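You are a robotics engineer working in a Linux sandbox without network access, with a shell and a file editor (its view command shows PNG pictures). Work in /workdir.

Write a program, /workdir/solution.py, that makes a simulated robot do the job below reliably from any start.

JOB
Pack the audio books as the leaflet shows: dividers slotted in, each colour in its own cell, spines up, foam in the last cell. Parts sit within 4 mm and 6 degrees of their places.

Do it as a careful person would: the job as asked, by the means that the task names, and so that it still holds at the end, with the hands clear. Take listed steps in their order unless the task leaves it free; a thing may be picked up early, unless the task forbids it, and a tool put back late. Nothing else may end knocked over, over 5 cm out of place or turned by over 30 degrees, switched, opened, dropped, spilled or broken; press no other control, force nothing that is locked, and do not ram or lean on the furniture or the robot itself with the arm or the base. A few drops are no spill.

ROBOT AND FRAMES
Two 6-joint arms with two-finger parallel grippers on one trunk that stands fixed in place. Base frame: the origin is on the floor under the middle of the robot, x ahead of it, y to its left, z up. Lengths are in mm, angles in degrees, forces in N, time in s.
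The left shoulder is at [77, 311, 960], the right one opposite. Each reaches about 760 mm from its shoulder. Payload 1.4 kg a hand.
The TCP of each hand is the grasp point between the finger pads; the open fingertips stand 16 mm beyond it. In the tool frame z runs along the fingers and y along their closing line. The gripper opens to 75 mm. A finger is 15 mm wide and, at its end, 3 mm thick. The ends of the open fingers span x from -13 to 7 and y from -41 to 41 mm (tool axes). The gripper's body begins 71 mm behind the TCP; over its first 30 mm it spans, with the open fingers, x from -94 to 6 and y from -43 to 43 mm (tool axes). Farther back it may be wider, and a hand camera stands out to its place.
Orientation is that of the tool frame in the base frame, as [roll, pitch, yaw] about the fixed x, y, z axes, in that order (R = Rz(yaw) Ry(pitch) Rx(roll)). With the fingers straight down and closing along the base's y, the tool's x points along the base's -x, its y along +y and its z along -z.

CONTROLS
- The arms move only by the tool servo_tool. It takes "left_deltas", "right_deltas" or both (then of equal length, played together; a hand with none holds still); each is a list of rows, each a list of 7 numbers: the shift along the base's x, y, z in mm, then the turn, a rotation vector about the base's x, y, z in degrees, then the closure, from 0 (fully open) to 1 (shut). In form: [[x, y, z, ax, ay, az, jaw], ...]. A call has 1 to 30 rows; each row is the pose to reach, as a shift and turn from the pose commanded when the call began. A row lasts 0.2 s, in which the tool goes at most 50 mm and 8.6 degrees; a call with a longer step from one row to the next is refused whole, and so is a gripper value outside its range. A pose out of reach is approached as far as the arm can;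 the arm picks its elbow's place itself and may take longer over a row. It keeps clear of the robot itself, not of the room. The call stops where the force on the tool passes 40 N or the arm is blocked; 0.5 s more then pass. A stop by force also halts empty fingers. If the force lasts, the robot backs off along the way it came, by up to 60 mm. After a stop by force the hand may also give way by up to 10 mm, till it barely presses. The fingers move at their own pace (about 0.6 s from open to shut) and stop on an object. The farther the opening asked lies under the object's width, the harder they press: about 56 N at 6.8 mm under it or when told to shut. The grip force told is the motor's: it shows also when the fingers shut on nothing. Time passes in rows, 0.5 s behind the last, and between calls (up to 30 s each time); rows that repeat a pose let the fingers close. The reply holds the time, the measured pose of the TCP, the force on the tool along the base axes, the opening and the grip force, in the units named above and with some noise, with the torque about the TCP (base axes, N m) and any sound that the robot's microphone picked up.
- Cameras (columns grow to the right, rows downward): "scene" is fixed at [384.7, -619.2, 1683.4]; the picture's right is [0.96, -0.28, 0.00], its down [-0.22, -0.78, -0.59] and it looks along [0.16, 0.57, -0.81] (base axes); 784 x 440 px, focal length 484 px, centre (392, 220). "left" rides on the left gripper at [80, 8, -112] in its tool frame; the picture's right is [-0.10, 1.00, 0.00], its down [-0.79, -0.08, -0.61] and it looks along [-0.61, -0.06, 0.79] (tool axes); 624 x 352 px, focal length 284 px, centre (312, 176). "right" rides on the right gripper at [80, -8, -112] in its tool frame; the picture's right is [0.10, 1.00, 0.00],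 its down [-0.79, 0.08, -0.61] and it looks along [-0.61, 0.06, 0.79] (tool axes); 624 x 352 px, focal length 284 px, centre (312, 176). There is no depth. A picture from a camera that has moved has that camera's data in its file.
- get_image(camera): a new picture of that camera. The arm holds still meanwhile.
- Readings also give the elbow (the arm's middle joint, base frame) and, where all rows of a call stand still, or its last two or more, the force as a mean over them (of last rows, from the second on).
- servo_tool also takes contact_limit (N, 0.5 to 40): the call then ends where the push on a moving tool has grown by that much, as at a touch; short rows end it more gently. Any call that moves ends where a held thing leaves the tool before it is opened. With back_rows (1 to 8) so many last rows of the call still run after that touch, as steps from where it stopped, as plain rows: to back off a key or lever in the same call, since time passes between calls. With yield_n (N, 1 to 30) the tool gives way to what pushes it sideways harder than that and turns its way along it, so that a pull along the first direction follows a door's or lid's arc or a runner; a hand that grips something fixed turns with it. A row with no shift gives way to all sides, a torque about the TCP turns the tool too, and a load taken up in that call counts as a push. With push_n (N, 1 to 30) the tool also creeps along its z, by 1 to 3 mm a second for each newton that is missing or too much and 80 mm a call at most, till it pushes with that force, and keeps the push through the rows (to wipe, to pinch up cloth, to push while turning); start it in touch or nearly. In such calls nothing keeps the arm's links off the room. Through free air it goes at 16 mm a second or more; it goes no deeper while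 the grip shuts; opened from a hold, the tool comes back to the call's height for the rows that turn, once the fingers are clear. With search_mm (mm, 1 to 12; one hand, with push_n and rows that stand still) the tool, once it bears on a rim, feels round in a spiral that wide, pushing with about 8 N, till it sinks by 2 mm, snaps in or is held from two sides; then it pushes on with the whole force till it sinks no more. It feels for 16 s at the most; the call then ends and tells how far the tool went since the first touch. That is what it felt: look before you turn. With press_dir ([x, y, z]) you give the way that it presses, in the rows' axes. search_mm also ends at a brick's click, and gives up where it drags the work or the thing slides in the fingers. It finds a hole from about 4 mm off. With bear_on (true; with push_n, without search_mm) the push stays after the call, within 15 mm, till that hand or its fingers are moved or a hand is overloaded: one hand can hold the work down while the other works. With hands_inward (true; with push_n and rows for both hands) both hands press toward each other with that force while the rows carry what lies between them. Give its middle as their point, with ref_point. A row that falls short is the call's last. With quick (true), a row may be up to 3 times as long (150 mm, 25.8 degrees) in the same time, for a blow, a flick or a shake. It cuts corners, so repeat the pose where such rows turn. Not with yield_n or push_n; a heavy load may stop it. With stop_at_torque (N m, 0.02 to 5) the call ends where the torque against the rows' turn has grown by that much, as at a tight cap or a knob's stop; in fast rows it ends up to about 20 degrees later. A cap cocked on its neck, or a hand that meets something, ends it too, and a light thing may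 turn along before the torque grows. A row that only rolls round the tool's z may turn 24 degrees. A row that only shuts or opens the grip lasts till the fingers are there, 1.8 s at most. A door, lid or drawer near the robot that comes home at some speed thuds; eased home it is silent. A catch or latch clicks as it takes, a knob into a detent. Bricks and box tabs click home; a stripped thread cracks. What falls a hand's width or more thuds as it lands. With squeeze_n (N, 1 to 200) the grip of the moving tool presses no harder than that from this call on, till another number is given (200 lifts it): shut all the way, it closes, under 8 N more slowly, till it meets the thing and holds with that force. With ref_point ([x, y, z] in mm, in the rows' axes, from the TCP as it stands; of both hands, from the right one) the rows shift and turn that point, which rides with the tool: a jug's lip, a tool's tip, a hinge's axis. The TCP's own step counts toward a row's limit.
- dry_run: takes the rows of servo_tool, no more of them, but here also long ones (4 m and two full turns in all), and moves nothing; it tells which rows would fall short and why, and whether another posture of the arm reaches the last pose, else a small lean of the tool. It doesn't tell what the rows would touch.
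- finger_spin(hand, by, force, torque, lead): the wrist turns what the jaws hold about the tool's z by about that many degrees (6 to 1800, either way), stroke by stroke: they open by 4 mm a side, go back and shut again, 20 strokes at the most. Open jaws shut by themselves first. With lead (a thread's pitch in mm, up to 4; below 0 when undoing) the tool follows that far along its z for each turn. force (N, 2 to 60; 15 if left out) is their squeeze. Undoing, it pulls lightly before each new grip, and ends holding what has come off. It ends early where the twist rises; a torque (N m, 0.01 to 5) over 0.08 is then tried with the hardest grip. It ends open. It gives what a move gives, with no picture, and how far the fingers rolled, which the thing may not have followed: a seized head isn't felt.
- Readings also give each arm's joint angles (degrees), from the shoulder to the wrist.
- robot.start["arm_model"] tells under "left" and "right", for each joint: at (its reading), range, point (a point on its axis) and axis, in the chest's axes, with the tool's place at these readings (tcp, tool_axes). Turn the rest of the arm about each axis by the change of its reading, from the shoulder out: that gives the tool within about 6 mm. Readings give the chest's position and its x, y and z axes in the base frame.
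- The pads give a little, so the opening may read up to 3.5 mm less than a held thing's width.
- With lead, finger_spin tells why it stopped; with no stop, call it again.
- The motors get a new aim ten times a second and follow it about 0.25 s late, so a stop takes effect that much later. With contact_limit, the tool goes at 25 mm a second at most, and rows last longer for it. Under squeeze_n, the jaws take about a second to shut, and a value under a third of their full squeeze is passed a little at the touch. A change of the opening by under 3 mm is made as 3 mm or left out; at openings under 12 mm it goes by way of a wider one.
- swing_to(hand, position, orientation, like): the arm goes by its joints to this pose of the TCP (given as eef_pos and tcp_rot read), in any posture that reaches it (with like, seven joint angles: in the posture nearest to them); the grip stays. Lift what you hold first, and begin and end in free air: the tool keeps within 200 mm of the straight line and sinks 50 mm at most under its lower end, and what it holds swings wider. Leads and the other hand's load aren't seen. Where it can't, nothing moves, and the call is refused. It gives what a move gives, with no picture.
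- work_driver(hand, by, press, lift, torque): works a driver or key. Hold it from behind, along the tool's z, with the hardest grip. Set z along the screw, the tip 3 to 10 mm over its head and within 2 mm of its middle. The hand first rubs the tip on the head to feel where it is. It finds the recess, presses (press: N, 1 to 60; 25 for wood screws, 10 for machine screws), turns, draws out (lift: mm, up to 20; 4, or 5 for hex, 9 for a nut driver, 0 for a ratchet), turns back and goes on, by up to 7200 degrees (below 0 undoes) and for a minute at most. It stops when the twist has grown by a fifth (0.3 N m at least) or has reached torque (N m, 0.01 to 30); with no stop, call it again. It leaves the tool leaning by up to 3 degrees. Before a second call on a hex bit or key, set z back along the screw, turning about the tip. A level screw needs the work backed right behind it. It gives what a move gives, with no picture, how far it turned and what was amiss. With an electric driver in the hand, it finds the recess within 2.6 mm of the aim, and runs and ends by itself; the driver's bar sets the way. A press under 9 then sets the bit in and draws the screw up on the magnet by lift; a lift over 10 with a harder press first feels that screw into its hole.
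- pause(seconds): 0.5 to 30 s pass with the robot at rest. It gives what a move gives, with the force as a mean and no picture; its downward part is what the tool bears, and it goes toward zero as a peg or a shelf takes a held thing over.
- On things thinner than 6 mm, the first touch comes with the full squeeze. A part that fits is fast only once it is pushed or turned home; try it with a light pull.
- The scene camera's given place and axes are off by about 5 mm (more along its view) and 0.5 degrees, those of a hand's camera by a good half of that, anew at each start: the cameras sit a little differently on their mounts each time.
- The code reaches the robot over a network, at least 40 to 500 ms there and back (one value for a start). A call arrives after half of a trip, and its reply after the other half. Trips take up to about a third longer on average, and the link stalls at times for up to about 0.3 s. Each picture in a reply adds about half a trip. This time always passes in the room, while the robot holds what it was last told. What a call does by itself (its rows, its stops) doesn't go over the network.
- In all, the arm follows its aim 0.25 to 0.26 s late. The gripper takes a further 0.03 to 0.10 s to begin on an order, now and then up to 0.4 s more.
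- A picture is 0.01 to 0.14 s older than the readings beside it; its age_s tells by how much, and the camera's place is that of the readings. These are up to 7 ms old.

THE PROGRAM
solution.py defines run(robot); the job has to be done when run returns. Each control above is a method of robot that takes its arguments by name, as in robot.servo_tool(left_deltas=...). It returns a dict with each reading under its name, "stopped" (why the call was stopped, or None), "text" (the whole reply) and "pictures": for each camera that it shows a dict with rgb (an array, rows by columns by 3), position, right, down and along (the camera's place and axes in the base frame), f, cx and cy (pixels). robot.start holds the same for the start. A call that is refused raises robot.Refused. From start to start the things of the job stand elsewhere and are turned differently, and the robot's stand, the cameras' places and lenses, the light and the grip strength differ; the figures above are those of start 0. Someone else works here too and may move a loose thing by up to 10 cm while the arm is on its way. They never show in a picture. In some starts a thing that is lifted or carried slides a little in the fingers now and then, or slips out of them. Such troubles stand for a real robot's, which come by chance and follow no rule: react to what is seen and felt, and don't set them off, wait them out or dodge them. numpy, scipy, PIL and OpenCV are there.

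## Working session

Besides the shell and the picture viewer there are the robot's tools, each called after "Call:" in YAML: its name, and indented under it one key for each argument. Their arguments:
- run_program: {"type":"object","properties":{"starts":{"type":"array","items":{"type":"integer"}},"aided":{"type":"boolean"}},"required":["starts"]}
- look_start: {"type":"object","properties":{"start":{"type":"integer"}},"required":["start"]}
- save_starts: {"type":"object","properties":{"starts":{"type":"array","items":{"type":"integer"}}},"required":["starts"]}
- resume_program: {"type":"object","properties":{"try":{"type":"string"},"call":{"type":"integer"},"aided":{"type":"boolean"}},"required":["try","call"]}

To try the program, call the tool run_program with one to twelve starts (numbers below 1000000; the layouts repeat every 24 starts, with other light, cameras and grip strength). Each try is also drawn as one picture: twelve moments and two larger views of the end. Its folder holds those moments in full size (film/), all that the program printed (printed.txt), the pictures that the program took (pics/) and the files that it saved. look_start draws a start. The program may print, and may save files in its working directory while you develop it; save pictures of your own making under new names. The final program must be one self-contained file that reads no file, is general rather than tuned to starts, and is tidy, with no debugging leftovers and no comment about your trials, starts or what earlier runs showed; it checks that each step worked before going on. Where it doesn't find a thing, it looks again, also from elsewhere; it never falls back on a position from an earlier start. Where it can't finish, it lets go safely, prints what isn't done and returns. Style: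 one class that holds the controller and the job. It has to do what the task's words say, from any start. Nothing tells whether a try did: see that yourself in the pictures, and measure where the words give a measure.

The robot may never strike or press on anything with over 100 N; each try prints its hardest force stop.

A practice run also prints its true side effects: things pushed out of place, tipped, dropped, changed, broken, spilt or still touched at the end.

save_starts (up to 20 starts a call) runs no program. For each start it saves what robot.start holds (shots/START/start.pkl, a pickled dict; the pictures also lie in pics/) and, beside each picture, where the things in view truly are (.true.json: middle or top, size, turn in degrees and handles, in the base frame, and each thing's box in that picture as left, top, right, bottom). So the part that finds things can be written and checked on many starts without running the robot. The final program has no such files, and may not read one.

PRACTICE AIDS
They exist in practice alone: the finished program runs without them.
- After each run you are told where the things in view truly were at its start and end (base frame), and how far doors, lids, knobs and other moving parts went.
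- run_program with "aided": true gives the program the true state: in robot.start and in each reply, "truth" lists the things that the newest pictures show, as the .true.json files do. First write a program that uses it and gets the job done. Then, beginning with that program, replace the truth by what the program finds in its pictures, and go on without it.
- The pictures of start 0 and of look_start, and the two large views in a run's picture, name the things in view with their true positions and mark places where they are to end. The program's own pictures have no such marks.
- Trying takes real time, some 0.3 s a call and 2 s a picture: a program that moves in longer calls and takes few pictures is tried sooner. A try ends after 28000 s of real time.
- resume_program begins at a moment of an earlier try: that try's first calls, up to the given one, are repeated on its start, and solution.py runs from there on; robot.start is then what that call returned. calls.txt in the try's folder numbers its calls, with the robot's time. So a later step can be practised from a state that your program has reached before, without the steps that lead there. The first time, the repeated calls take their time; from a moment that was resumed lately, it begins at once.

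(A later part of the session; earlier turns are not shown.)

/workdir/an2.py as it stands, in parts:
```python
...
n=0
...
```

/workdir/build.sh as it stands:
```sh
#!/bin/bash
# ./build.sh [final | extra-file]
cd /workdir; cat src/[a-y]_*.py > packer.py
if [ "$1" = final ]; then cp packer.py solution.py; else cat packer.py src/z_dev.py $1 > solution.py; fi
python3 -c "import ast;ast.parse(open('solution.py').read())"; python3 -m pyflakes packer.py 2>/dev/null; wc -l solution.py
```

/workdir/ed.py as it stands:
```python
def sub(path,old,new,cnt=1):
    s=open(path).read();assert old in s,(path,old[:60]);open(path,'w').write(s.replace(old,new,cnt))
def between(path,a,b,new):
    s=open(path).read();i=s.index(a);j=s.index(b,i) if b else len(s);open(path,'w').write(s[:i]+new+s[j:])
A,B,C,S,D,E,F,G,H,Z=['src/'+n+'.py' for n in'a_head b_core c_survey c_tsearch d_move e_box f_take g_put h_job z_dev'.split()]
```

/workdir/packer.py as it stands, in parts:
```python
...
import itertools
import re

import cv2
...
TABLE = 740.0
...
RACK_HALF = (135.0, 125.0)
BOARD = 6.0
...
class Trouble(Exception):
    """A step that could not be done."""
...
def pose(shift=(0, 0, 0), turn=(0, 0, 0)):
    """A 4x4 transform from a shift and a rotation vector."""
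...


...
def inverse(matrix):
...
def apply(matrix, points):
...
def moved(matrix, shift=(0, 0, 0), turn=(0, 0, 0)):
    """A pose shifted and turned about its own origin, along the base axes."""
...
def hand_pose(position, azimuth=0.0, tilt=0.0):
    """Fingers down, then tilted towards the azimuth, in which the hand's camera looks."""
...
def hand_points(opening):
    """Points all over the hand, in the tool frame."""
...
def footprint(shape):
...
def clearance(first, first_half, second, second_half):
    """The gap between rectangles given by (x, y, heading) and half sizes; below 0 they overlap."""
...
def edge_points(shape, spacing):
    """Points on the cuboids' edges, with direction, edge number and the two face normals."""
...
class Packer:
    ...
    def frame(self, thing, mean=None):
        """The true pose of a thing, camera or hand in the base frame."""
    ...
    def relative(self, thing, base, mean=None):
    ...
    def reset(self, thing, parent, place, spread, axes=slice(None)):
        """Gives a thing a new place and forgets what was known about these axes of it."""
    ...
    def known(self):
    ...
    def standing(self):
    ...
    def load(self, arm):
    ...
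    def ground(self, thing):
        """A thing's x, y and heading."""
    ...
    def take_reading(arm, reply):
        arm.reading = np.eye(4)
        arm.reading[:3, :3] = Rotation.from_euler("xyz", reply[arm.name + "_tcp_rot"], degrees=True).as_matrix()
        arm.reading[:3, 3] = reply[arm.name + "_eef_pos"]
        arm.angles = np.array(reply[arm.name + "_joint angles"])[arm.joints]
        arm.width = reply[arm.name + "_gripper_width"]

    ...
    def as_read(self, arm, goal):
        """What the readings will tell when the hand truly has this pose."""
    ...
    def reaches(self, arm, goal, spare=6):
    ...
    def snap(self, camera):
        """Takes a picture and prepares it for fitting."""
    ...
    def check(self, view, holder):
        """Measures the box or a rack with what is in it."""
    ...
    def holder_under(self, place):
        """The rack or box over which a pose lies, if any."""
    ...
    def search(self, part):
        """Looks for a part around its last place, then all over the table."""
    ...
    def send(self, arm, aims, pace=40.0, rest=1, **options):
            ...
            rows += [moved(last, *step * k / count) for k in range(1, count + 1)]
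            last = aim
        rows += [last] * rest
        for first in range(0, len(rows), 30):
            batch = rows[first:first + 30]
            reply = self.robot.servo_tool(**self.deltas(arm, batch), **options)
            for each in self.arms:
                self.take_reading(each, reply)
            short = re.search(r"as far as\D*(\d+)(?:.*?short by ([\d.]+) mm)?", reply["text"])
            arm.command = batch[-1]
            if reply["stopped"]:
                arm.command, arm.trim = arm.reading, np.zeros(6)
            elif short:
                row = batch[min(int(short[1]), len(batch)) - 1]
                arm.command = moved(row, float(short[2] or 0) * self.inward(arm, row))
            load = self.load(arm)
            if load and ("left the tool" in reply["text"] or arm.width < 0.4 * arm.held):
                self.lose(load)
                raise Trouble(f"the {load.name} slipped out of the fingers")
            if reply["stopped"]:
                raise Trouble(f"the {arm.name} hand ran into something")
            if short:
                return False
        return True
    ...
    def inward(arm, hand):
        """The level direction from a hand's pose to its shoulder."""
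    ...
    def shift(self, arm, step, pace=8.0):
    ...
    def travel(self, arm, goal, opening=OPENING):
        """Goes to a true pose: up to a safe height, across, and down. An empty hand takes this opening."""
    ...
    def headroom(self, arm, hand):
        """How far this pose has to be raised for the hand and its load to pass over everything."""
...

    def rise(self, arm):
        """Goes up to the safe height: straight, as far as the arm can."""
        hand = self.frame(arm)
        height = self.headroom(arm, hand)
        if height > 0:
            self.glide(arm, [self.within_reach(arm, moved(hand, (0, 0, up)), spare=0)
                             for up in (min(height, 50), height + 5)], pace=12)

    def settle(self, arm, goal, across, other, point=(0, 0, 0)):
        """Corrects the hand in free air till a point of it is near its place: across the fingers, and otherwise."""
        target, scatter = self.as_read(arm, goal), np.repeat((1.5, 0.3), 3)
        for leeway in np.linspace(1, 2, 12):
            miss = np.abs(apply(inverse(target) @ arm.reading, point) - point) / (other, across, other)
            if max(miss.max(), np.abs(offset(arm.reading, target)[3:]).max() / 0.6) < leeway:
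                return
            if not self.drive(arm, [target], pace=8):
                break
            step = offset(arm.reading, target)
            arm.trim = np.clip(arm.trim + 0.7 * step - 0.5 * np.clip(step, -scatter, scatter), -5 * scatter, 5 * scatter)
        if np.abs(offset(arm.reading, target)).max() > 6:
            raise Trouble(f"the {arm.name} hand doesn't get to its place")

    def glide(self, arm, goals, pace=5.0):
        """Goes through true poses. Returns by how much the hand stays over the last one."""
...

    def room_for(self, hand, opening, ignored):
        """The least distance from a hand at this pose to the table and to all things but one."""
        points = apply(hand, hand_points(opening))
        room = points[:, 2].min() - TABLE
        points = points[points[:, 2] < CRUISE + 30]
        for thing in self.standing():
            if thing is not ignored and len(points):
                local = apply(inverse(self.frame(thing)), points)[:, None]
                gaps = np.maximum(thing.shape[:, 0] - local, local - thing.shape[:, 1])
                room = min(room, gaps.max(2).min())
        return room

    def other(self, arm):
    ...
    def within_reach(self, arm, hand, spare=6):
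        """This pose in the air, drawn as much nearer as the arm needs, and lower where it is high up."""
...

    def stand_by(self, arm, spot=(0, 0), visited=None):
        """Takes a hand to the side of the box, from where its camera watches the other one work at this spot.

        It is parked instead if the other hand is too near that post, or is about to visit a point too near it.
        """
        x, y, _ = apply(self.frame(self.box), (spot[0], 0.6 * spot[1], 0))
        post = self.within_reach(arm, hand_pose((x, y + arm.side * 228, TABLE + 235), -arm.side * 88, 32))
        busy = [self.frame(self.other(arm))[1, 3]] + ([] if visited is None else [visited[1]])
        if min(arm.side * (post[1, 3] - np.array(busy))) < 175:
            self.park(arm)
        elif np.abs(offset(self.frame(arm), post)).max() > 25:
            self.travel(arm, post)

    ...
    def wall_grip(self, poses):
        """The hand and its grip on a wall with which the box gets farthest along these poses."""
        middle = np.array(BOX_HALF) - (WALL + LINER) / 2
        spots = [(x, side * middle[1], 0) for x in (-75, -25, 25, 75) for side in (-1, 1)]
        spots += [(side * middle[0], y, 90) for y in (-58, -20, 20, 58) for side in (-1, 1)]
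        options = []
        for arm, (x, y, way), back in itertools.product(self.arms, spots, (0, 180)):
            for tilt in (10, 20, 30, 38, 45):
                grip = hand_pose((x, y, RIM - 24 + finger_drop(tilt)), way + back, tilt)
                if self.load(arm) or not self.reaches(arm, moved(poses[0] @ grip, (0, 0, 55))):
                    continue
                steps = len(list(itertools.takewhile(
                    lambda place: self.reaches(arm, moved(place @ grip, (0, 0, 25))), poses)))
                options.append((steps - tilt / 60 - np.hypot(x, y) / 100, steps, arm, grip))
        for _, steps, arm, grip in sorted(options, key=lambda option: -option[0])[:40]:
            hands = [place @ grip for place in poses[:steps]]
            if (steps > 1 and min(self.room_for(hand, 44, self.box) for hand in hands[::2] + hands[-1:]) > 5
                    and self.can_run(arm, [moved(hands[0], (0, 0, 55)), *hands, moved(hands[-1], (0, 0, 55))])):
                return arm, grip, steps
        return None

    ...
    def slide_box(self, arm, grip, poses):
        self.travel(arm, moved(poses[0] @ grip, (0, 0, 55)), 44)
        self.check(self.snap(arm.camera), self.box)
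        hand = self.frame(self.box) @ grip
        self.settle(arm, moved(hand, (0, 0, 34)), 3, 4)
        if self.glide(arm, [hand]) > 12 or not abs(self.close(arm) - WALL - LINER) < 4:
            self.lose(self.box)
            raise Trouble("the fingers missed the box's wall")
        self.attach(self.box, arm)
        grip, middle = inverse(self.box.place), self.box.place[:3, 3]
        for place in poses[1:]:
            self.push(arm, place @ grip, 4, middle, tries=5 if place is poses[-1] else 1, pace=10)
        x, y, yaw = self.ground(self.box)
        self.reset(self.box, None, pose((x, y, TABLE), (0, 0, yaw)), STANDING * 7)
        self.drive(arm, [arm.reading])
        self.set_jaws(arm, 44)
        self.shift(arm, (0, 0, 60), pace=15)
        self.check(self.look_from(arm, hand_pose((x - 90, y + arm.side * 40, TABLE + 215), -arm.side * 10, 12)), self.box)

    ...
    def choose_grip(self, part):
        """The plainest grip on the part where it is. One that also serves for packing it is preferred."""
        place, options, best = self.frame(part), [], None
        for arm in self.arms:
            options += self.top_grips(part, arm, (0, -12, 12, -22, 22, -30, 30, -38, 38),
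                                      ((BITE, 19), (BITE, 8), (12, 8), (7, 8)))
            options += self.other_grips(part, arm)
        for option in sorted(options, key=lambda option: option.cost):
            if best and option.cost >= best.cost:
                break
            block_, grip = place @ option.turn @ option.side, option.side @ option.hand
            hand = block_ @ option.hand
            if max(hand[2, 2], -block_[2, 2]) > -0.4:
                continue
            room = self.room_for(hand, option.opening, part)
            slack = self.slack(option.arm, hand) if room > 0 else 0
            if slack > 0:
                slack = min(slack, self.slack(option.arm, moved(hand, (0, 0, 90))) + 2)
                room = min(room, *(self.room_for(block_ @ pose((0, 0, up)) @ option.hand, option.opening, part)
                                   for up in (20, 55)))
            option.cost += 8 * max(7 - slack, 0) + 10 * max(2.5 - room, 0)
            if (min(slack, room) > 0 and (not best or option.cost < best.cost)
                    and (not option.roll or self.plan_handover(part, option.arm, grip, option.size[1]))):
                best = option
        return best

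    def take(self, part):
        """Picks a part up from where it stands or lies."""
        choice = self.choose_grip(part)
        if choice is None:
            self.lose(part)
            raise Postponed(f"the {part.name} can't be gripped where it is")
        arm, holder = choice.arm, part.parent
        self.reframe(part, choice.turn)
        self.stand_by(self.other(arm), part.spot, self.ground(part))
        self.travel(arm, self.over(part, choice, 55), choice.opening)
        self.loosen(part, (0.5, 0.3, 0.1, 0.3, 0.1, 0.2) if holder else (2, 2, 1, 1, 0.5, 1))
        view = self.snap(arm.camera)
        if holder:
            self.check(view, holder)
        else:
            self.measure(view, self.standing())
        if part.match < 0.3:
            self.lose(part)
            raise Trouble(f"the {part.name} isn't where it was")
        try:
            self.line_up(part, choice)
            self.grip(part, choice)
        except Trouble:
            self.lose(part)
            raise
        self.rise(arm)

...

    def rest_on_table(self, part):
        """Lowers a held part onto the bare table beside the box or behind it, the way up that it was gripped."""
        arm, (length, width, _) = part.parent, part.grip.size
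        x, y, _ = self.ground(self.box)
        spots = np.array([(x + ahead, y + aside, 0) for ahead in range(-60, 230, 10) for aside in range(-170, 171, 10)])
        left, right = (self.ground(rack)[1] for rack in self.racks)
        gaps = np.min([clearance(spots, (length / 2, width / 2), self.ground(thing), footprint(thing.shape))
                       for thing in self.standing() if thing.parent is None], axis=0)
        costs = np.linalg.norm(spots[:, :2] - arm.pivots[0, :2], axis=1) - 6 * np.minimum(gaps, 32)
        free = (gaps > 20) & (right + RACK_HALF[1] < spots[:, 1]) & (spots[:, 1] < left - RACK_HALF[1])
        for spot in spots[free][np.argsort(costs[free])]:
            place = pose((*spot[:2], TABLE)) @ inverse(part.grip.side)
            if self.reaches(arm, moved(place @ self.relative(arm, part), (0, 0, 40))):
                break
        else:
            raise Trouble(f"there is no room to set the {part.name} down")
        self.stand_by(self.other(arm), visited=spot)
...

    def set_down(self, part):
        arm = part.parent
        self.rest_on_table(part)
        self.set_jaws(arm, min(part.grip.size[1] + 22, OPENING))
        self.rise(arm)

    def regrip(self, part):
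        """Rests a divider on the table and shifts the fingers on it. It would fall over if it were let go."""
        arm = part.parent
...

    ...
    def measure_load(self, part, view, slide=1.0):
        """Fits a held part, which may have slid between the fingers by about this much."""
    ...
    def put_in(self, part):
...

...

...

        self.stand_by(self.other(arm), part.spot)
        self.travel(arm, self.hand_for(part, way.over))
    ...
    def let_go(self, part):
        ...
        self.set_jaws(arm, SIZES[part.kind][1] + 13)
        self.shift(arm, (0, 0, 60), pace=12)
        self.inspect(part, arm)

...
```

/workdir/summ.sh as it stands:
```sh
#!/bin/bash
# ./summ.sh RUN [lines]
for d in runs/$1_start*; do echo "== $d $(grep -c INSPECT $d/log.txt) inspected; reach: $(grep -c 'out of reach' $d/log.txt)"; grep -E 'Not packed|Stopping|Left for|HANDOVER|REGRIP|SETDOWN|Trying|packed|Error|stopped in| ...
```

```bash
cd /workdir && cat > /tmp/e4.py <<'EOF'
from ed import *
between(D,"    def stand_by(","        busy = [",'''    def stand_by(self, arm, part=None, visited=None):
        """Takes a hand beside the box, from where its camera sees a face of the part that the other one packs.

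        It is parked instead if the other hand is too near that post, or is about to visit a point too near it.
        """
        spot = part.spot * (1, 0.6) if part else (0, 0)
        azimuth = -arm.side * (48 if part and part.kind == "comb" else 88)
        post = pose((*apply(self.frame(self.box), (*spot, 0))[:2], TABLE), (0, 0, azimuth))
        post = self.within_reach(arm, post @ hand_pose((-228, 0, 235), 0, 32))
''')
sub(F,"self.stand_by(self.other(arm), part.spot, self.ground(part))","self.stand_by(self.other(arm), part, self.ground(part))")
sub(G,"self.stand_by(self.other(arm), part.spot)","self.stand_by(self.other(arm), part)",5)
# ---- anchor
sub(A,"import re\n","")
between(D,'''            short = re.search(''','''            load = self.load(arm)''','''            arm.command = batch[-1]
            if reply["stopped"]:
                arm.command, arm.trim = arm.reading, np.zeros(6)
''')
sub(D,'''            if short:
                return False
        return True
''','''            if "as far as" in reply["text"]:
                self.anchor(arm)
                return False
        return True

    def anchor(self, arm):
        """After a row that fell short, the commanded pose isn't known. This commands one just within reach."""
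        arm.command, arm.trim = moved(arm.reading, 6 * self.inward(arm, arm.reading)), np.zeros(6)
        turn = Rotation.from_matrix(arm.command[:3, :3]).as_euler("xyz", degrees=True)
        try:
            self.take_reading(arm, self.robot.swing_to(hand=arm.name, position=arm.command[:3, 3].tolist(),
                                                       orientation=turn.tolist(), like=arm.posture))
        except self.robot.Refused:
            arm.command = arm.reading
''')
sub(B,'''        arm.angles = np.array(reply[arm.name + "_joint angles"])[arm.joints]
''','''        arm.posture = list(reply[arm.name + "_joint angles"])
        arm.angles = np.array(arm.posture)[arm.joints]
''')
between(D,"    def rise(self, arm):","    def settle(",'''    def rise(self, arm, least=0.0):
        """Goes up to the safe height, and at least this far. It goes straight as far as the arm can."""
        hand = self.frame(arm)
        height = max(self.headroom(arm, hand) + 5, least)
        if height > 5:
            self.glide(arm, [self.within_reach(arm, moved(hand, (0, 0, up)), spare=0)
                             for up in (min(0.8 * height, 50), height)], pace=12)

''')
sub(G,"self.shift(arm, (0, 0, 60), pace=12)","self.rise(arm, 60)",5)
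sub(E,"self.shift(arm, (0, 0, 60), pace=15)","self.rise(arm, 60)")
sub(D,"target, scatter = self.as_read(arm, goal), np.repeat((1.5, 0.3), 3)","target, scatter, trim = self.as_read(arm, goal), np.repeat((1.5, 0.3), 3), arm.trim")
sub(D,'''> 6:
            raise Trouble(f"the {arm.name} hand doesn't get''','''> 6:
            arm.trim = trim
            raise Trouble(f"the {arm.name} hand doesn't get''')
between(D,"    def room_for(","        room = points[:, 2]",'''    def room_for(self, points, ignored=None):
        """The least distance from these points to the table and to all things but one."""
''')
sub(E,'''            if (steps > 1 and min(self.room_for(hand, 44, self.box) for hand in hands[::2] + hands[-1:]) > 5
''','''            swept = [apply(hand, hand_points(44)) for hand in hands[::2] + hands[-1:]]
            if (steps > 1 and self.room_for(np.vstack(swept), self.box) > 5
''')
sub(F,'''            room = self.room_for(hand, option.opening, part)
''','''            points = apply(hand, hand_points(option.opening))
            room = self.room_for(points, part)
''')
sub(F,'''                room = min(room, *(self.room_for(block_ @ pose((0, 0, up)) @ option.hand, option.opening, part)
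                                   for up in (20, 55)))
''','''                room = min(room, *(self.room_for(points + up * block_[:3, 2], part) for up in (20, 55)))
''')
between(F,"    def rest_on_table(","    def set_down(",'''    def free_places(self, part):
        """Where a held part may be put: between the rails of the racks' divider slots, or on the bare table."""
        arm, (length, width, _) = part.parent, part.grip.size
        lanes = [self.frame(rack) @ pose((x, side * 87, BOARD)) for rack, side in zip(self.racks, (1, -1))
                 for x in (-55, 0, 55) if width < 20 and abs(x) + length / 2 < 120]
        x, y, _ = self.ground(self.box)
        spots = np.array([(x + ahead, y + aside, 0) for ahead in range(-60, 230, 10) for aside in range(-170, 171, 10)])
        left, right = (self.ground(rack)[1] for rack in self.racks)
        gaps = np.min([clearance(spots, (length / 2, width / 2), self.ground(thing), footprint(thing.shape))
                       for thing in self.standing() if thing.parent is None], axis=0)
        costs = np.linalg.norm(spots[:, :2] - arm.pivots[0, :2], axis=1) - 6 * np.minimum(gaps, 32)
        free = (gaps > 20) & (right + RACK_HALF[1] < spots[:, 1]) & (spots[:, 1] < left - RACK_HALF[1])
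        places = [pose((x, y, TABLE)) for x, y, _ in spots[free][np.argsort(costs[free])]] + lanes
        return [place @ inverse(part.grip.side) for place in places]

    def put_aside(self, part):
        """Lowers a held part onto a free place, the way up that it was gripped."""
        arm, grip = part.parent, self.relative(part.parent, part)
        points = np.vstack([apply(grip, hand_points(part.grip.size[1] + 20)), edge_points(part.shape, 5).point])
        for place in self.free_places(part):
            if (self.reaches(arm, moved(place @ grip, (0, 0, 60)))
                    and self.room_for(apply(place, points) + (0, 0, 5)) > 3):
                break
        else:
            raise Trouble(f"there is no room to set the {part.name} down")
        holder = self.holder_under(place)
        place = inverse(self.frame(holder)) @ place
        self.stand_by(self.other(arm), visited=(self.frame(holder) @ place)[:3, 3])
        self.travel(arm, moved(self.frame(holder) @ place @ grip, (0, 0, 90)))
        view = self.snap(arm.camera)
        for each in (*self.racks, self.box):
            self.check(view, each)
        self.measure_load(part, view, slide=2.0)
        hand = self.frame(holder) @ place @ self.relative(arm, part)
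        self.settle(arm, moved(hand, (0, 0, 26)), 2, 4)
        self.glide(arm, [moved(hand, (0, 0, -2))], pace=4)
        self.reset(part, holder, place, (3, 2, 1, 1, 0.3, 1))

''')
sub(F,"self.rest_on_table(part)","self.put_aside(part)",5)
sub(F,"Rests a divider on the table and shifts","Rests a divider on its edge and shifts")
EOF
python3 /tmp/e4.py && ./build.sh && grep -n 'room_for\|self.shift' src/*.py
```

```text
2108 solution.py
src/d_move.py:164:    def room_for(self, points, ignored=None):
src/e_box.py:49:            if (steps > 1 and self.room_for(np.vstack(swept), self.box) > 5
src/f_take.py:57:            room = self.room_for(points, part)
src/f_take.py:61:                room = min(room, *(self.room_for(points + up * block_[:3, 2], part) for up in (20, 55)))
src/f_take.py:183:        self.shift(arm, -55 * self.frame(arm)[:3, 2])
src/f_take.py:207:                    and self.room_for(apply(place, points) + (0, 0, 5)) > 3):
```

Call:
run_program:
  starts: [100,101,58,106]

```text
start 100: the program ran to its end; ended at 1341 s after 627 calls; force stops 0; side effects: none; picture: runs/024_start100/film.png
truly, at the start (base frame, mm): cassette box middle [619.0, 57.0, 768.0], turned -78.0 degrees; comb divider middle [445.0, 442.0, 770.0], turned 0.0 degrees; cross divider middle [445.0, 482.0, 770.0], turned 0.0 degrees; cross divider middle [445.0, -282.0, 770.0], turned 0.0 degrees; cross divider middle [445.0, -322.0, 770.0], turned 0.0 degrees; boxed cassette middle [379.0, -155.0, 781.0], turned -90.0 degrees; boxed cassette middle [511.0, 395.0, 781.0], turned -90.0 degrees; boxed cassette middle [511.0, -235.0, 781.0], turned -90.0 degrees; boxed cassette middle [511.0, 355.0, 781.0], turned -90.0 degrees; boxed cassette middle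 [379.0, -195.0, 781.0], turned -90.0 degrees; boxed cassette middle [379.0, 395.0, 781.0], turned -90.0 degrees; boxed cassette middle [379.0, -235.0, 781.0], turned -90.0 degrees; boxed cassette middle [511.0, 315.0, 781.0], turned -90.0 degrees; boxed cassette middle [379.0, 355.0, 781.0], turned -90.0 degrees; boxed cassette middle [511.0, -155.0, 781.0], turned -90.0 degrees; boxed cassette middle [379.0, -115.0, 781.0], turned -90.0 degrees
truly, at the end (base frame, mm): cassette box middle [402.0, 23.0, 768.0], turned -92.0 degrees; comb divider middle [402.0, 22.0, 773.0], turned -92.0 degrees; cross divider middle [402.0, 22.0, 773.0], turned -2.0 degrees; cross divider middle [400.0, -18.0, 773.0], turned -2.0 degrees; boxed cassette middle [461.0, 90.0, 784.0], turned -91.0 degrees; boxed cassette middle [462.0, 71.0, 784.0], turned -92.0 degrees; boxed cassette middle [461.0, 50.0, 784.0], turned -91.0 degrees; boxed cassette middle [461.0, 31.0, 784.0], turned -91.0 degrees; boxed cassette middle [458.0, 10.0, 784.0], turned -92.0 degrees; boxed cassette middle [460.0, -9.0, 784.0], turned -92.0 degrees; boxed cassette middle [456.0, -32.0, 784.0], turned -92.0 degrees; boxed cassette middle [459.0, -50.0, 784.0], turned -92.0 degrees; boxed cassette middle [348.0, 75.0, 784.0], turned -92.0 degrees; boxed cassette middle [346.0, 95.0, 784.0], turned -92.0 degrees; boxed cassette middle [344.0, 34.0, 784.0], turned -92.0 degrees; boxed cassette middle [346.0, 54.0, 784.0], turned -92.0 degrees

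start 101: the program ran to its end; ended at 1173 s after 614 calls; force stops 0; side effects: none; picture: runs/024_start101/film.png
truly, at the start (base frame, mm): cassette box middle [635.0, 62.0, 768.0], turned -108.0 degrees; comb divider middle [495.0, 442.0, 770.0], turned 0.0 degrees; cross divider middle [495.0, 482.0, 770.0], turned 0.0 degrees; cross divider middle [495.0, -282.0, 770.0], turned 0.0 degrees; cross divider middle [495.0, -322.0, 770.0], turned 0.0 degrees; boxed cassette middle [429.0, -155.0, 781.0], turned -90.0 degrees; boxed cassette middle [561.0, 395.0, 781.0], turned -90.0 degrees; boxed cassette middle [561.0, -235.0, 781.0], turned -90.0 degrees; boxed cassette middle [561.0, 355.0, 781.0], turned -90.0 degrees; boxed cassette middle [429.0, -195.0, 781.0], turned -90.0 degrees; boxed cassette middle [429.0, 395.0, 781.0], turned -90.0 degrees; boxed cassette middle [429.0, -235.0, 781.0], turned -90.0 degrees; boxed cassette middle [561.0, 315.0, 781.0], turned -90.0 degrees; boxed cassette middle [429.0, 355.0, 781.0], turned -90.0 degrees; boxed cassette middle [561.0, -155.0, 781.0], turned -90.0 degrees; boxed cassette middle [429.0, -115.0, 781.0], turned -90.0 degrees
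truly, at the end (base frame, mm): cassette box middle [449.0, 21.0, 768.0], turned -89.0 degrees; comb divider middle [451.0, 21.0, 773.0], turned -89.0 degrees; cross divider middle [449.0, 61.0, 773.0], turned 1.0 degrees; cross divider middle [449.0, 21.0, 773.0], turned 2.0 degrees; cross divider middle [451.0, -20.0, 773.0], turned 1.0 degrees; boxed cassette middle [507.0, 93.0, 784.0], turned -89.0 degrees; boxed cassette middle [507.0, 76.0, 784.0], turned -89.0 degrees; boxed cassette middle [508.0, 51.0, 784.0], turned -89.0 degrees; boxed cassette middle [508.0, 34.0, 784.0], turned -89.0 degrees; boxed cassette middle [508.0, 13.0, 784.0], turned -88.0 degrees; boxed cassette middle [509.0, -4.0, 784.0], turned -88.0 degrees; boxed cassette middle [510.0, -30.0, 784.0], turned -89.0 degrees; boxed cassette middle [510.0, -48.0, 784.0], turned -88.0 degrees; boxed cassette middle [393.0, 71.0, 784.0], turned -89.0 degrees; boxed cassette middle [392.0, 90.0, 784.0], turned -90.0 degrees; boxed cassette middle [391.0, 30.0, 784.0], turned -89.0 degrees

start 58: the program ran to its end; ended at 1331 s after 628 calls; force stops 0; side effects: none; picture: runs/024_start58/film.png
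truly, at the start (base frame, mm): cassette box middle [636.0, 51.0, 768.0], turned -91.0 degrees; comb divider middle [495.0, 442.0, 770.0], turned 0.0 degrees; cross divider middle [495.0, 482.0, 770.0], turned 0.0 degrees; cross divider middle [495.0, -282.0, 770.0], turned 0.0 degrees; cross divider middle [495.0, -322.0, 770.0], turned 0.0 degrees; boxed cassette middle [429.0, -155.0, 781.0], turned -90.0 degrees; boxed cassette middle [561.0, 395.0, 781.0], turned -90.0 degrees; boxed cassette middle [561.0, -235.0, 781.0], turned -90.0 degrees; boxed cassette middle [561.0, 355.0, 781.0], turned -90.0 degrees; boxed cassette middle [429.0, -195.0, 781.0], turned -90.0 degrees; boxed cassette middle [429.0, 395.0, 781.0], turned -90.0 degrees; boxed cassette middle [429.0, -235.0, 781.0], turned -90.0 degrees; boxed cassette middle [561.0, 315.0, 781.0], turned -90.0 degrees; boxed cassette middle [429.0, 355.0, 781.0], turned -90.0 degrees; boxed cassette middle [561.0, -155.0, 781.0], turned -90.0 degrees; boxed cassette middle [429.0, -115.0, 781.0], turned -90.0 degrees
truly, at the end (base frame, mm): cassette box middle [450.0, 16.0, 768.0], turned -90.0 degrees; comb divider middle [450.0, 16.0, 773.0], turned -90.0 degrees; cross divider middle [450.0, 16.0, 773.0], turned 0.0 degrees; cross divider middle [450.0, -25.0, 773.0], turned 0.0 degrees; boxed cassette middle [508.0, 86.0, 784.0], turned -90.0 degrees; boxed cassette middle [508.0, 68.0, 784.0], turned -90.0 degrees; boxed cassette middle [506.0, 47.0, 784.0], turned -90.0 degrees; boxed cassette middle [509.0, 28.0, 784.0], turned -90.0 degrees; boxed cassette middle [509.0, 6.0, 784.0], turned -90.0 degrees; boxed cassette middle [507.0, -15.0, 784.0], turned -90.0 degrees; boxed cassette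 middle [509.0, -37.0, 784.0], turned -90.0 degrees; boxed cassette middle [506.0, -54.0, 784.0], turned -90.0 degrees; boxed cassette middle [392.0, 67.0, 784.0], turned -90.0 degrees; boxed cassette middle [393.0, 87.0, 784.0], turned -90.0 degrees; boxed cassette middle [392.0, 26.0, 784.0], turned -90.0 degrees; boxed cassette middle [392.0, 46.0, 784.0], turned -90.0 degrees

start 106: the program ran to its end; ended at 1237 s after 654 calls; force stops 0; side effects: none; picture: runs/024_start106/film.png
truly, at the start (base frame, mm): cassette box middle [636.0, 51.0, 768.0], turned -91.0 degrees; comb divider middle [495.0, 442.0, 770.0], turned 0.0 degrees; cross divider middle [495.0, 482.0, 770.0], turned 0.0 degrees; cross divider middle [495.0, -282.0, 770.0], turned 0.0 degrees; cross divider middle [495.0, -322.0, 770.0], turned 0.0 degrees; boxed cassette middle [429.0, -155.0, 781.0], turned -90.0 degrees; boxed cassette middle [561.0, 395.0, 781.0], turned -90.0 degrees; boxed cassette middle [561.0, -235.0, 781.0], turned -90.0 degrees; boxed cassette middle [561.0, 355.0, 781.0], turned -90.0 degrees; boxed cassette middle [429.0, -195.0, 781.0], turned -90.0 degrees; boxed cassette middle [429.0, 395.0, 781.0], turned -90.0 degrees; boxed cassette middle [429.0, -235.0, 781.0], turned -90.0 degrees; boxed cassette middle [561.0, 315.0, 781.0], turned -90.0 degrees; boxed cassette middle [429.0, 355.0, 781.0], turned -90.0 degrees; boxed cassette middle [561.0, -155.0, 781.0], turned -90.0 degrees; boxed cassette middle [429.0, -115.0, 781.0], turned -90.0 degrees
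truly, at the end (base frame, mm): cassette box middle [456.0, 24.0, 768.0], turned -88.0 degrees; comb divider middle [457.0, 24.0, 773.0], turned -88.0 degrees; cross divider middle [456.0, 24.0, 773.0], turned 2.0 degrees; cross divider middle [457.0, -17.0, 773.0], turned 2.0 degrees; boxed cassette middle [512.0, 97.0, 784.0], turned -88.0 degrees; boxed cassette middle [513.0, 79.0, 784.0], turned -88.0 degrees; boxed cassette middle [513.0, 57.0, 784.0], turned -88.0 degrees; boxed cassette middle [514.0, 38.0, 784.0], turned -88.0 degrees; boxed cassette middle [514.0, 17.0, 784.0], turned -88.0 degrees; boxed cassette middle [516.0, -3.0, 784.0], turned -87.0 degrees; boxed cassette middle [515.0, -26.0, 784.0], turned -88.0 degrees; boxed cassette middle [517.0, -44.0, 784.0], turned -88.0 degrees; boxed cassette middle [398.0, 75.0, 784.0], turned -88.0 degrees; boxed cassette middle [395.0, 93.0, 784.0], turned -88.0 degrees; boxed cassette middle [401.0, 33.0, 784.0], turned -88.0 degrees; boxed cassette middle [398.0, 53.0, 784.0], turned -88.0 degrees
```

```bash
cd /workdir && ./summ.sh 024 14; python3 an2.py 24
```

```text
== runs/024_start100 19 inspected; reach: 9
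Trying again: the box isn't where it was
Trying again: the left hand can't go where it should
Trying again: the far end of the comb divider doesn't go in
The box is packed.
== runs/024_start101 19 inspected; reach: 2
Trying again: the cross divider isn't where it was
SEARCH 1 cross divider [494.6 487.1 745.9]
FOUND True cross divider [493.4 487.  747.3   2.9   0.   -0.1] m=0.54
Trying again: the purple cassette has slid between the fingers
SETDOWN purple cassette [388.4 164.9 740.    0.    0.    0. ] #522
SETDOWN foam [388.9 196.9 740.    0.    0.    0. ] #583
The box is packed.
== runs/024_start106 19 inspected; reach: 0
   !! call 317 582.5 stopped in row 6 (left hand): the held thing left the tool;  [[543.1, 315.7, 855.1]]
Trying again: the white cassette slipped out of the fingers
SEARCH 1 white cassette [556.2 313.5 788.5]
FOUND True white cassette [547.6 314.7 746.2   0.2  -0.1  -0.4] m=0.66
   !! call 400 738.7 stopped in row 6 (left hand): the held thing left the tool;  [[428.5, 356.7, 860.9]]
Trying again: the green cassette slipped out of the fingers
SEARCH 2 green cassette [423.4 356.3 788.8]
FOUND True green cassette [418.8 356.  746.6   1.8   0.2  -0.6] m=0.59
Trying again: the right hand doesn't get to its place
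SEARCH 3 orange cassette [ 550.2 -197.9  745.8]
FOUND True orange cassette [ 549.4 -198.1  746.3   -0.6    1.3   -0.8] m=0.57
GRIP foam left at=[42.  -4.6 49.2] tilt=5 lean=38 roll=0 open=75 serves=False cost=231 #605
SETDOWN foam [387.7 194.6 740.    0.    0.    0. ] #620
The box is packed.
== runs/024_start58 20 inspected; reach: 0
INSPECT white cassette m=0.85 [-1.1 -1.4  5.   2.8 -0.3 -0.2] False #364
Trying again: the far end of the green cassette doesn't go in
Trying again: the right hand doesn't get to its place
GRIP foam left at=[42.  -4.6 49.2] tilt=5 lean=38 roll=0 open=75 serves=False cost=231 #579
SETDOWN foam [380.5 188.8 740.    0.    0.    0. ] #596
The box is packed.
024_start100 orange watch 0 dz -5.5 dx 1.9 dtilt -0.4
024_start101 cross watch 1 dz 7.7 dx -1.6 dtilt 5.8
024_start101 white watch 1 dz -5.7 dx 1.3 dtilt 0.4
024_start101 purple watch 0 dz 12.4 dx 1.2 dtilt -0.9
024_start106 green watch 1 dz 12.9 dx 2.5 dtilt -1.8
77
```

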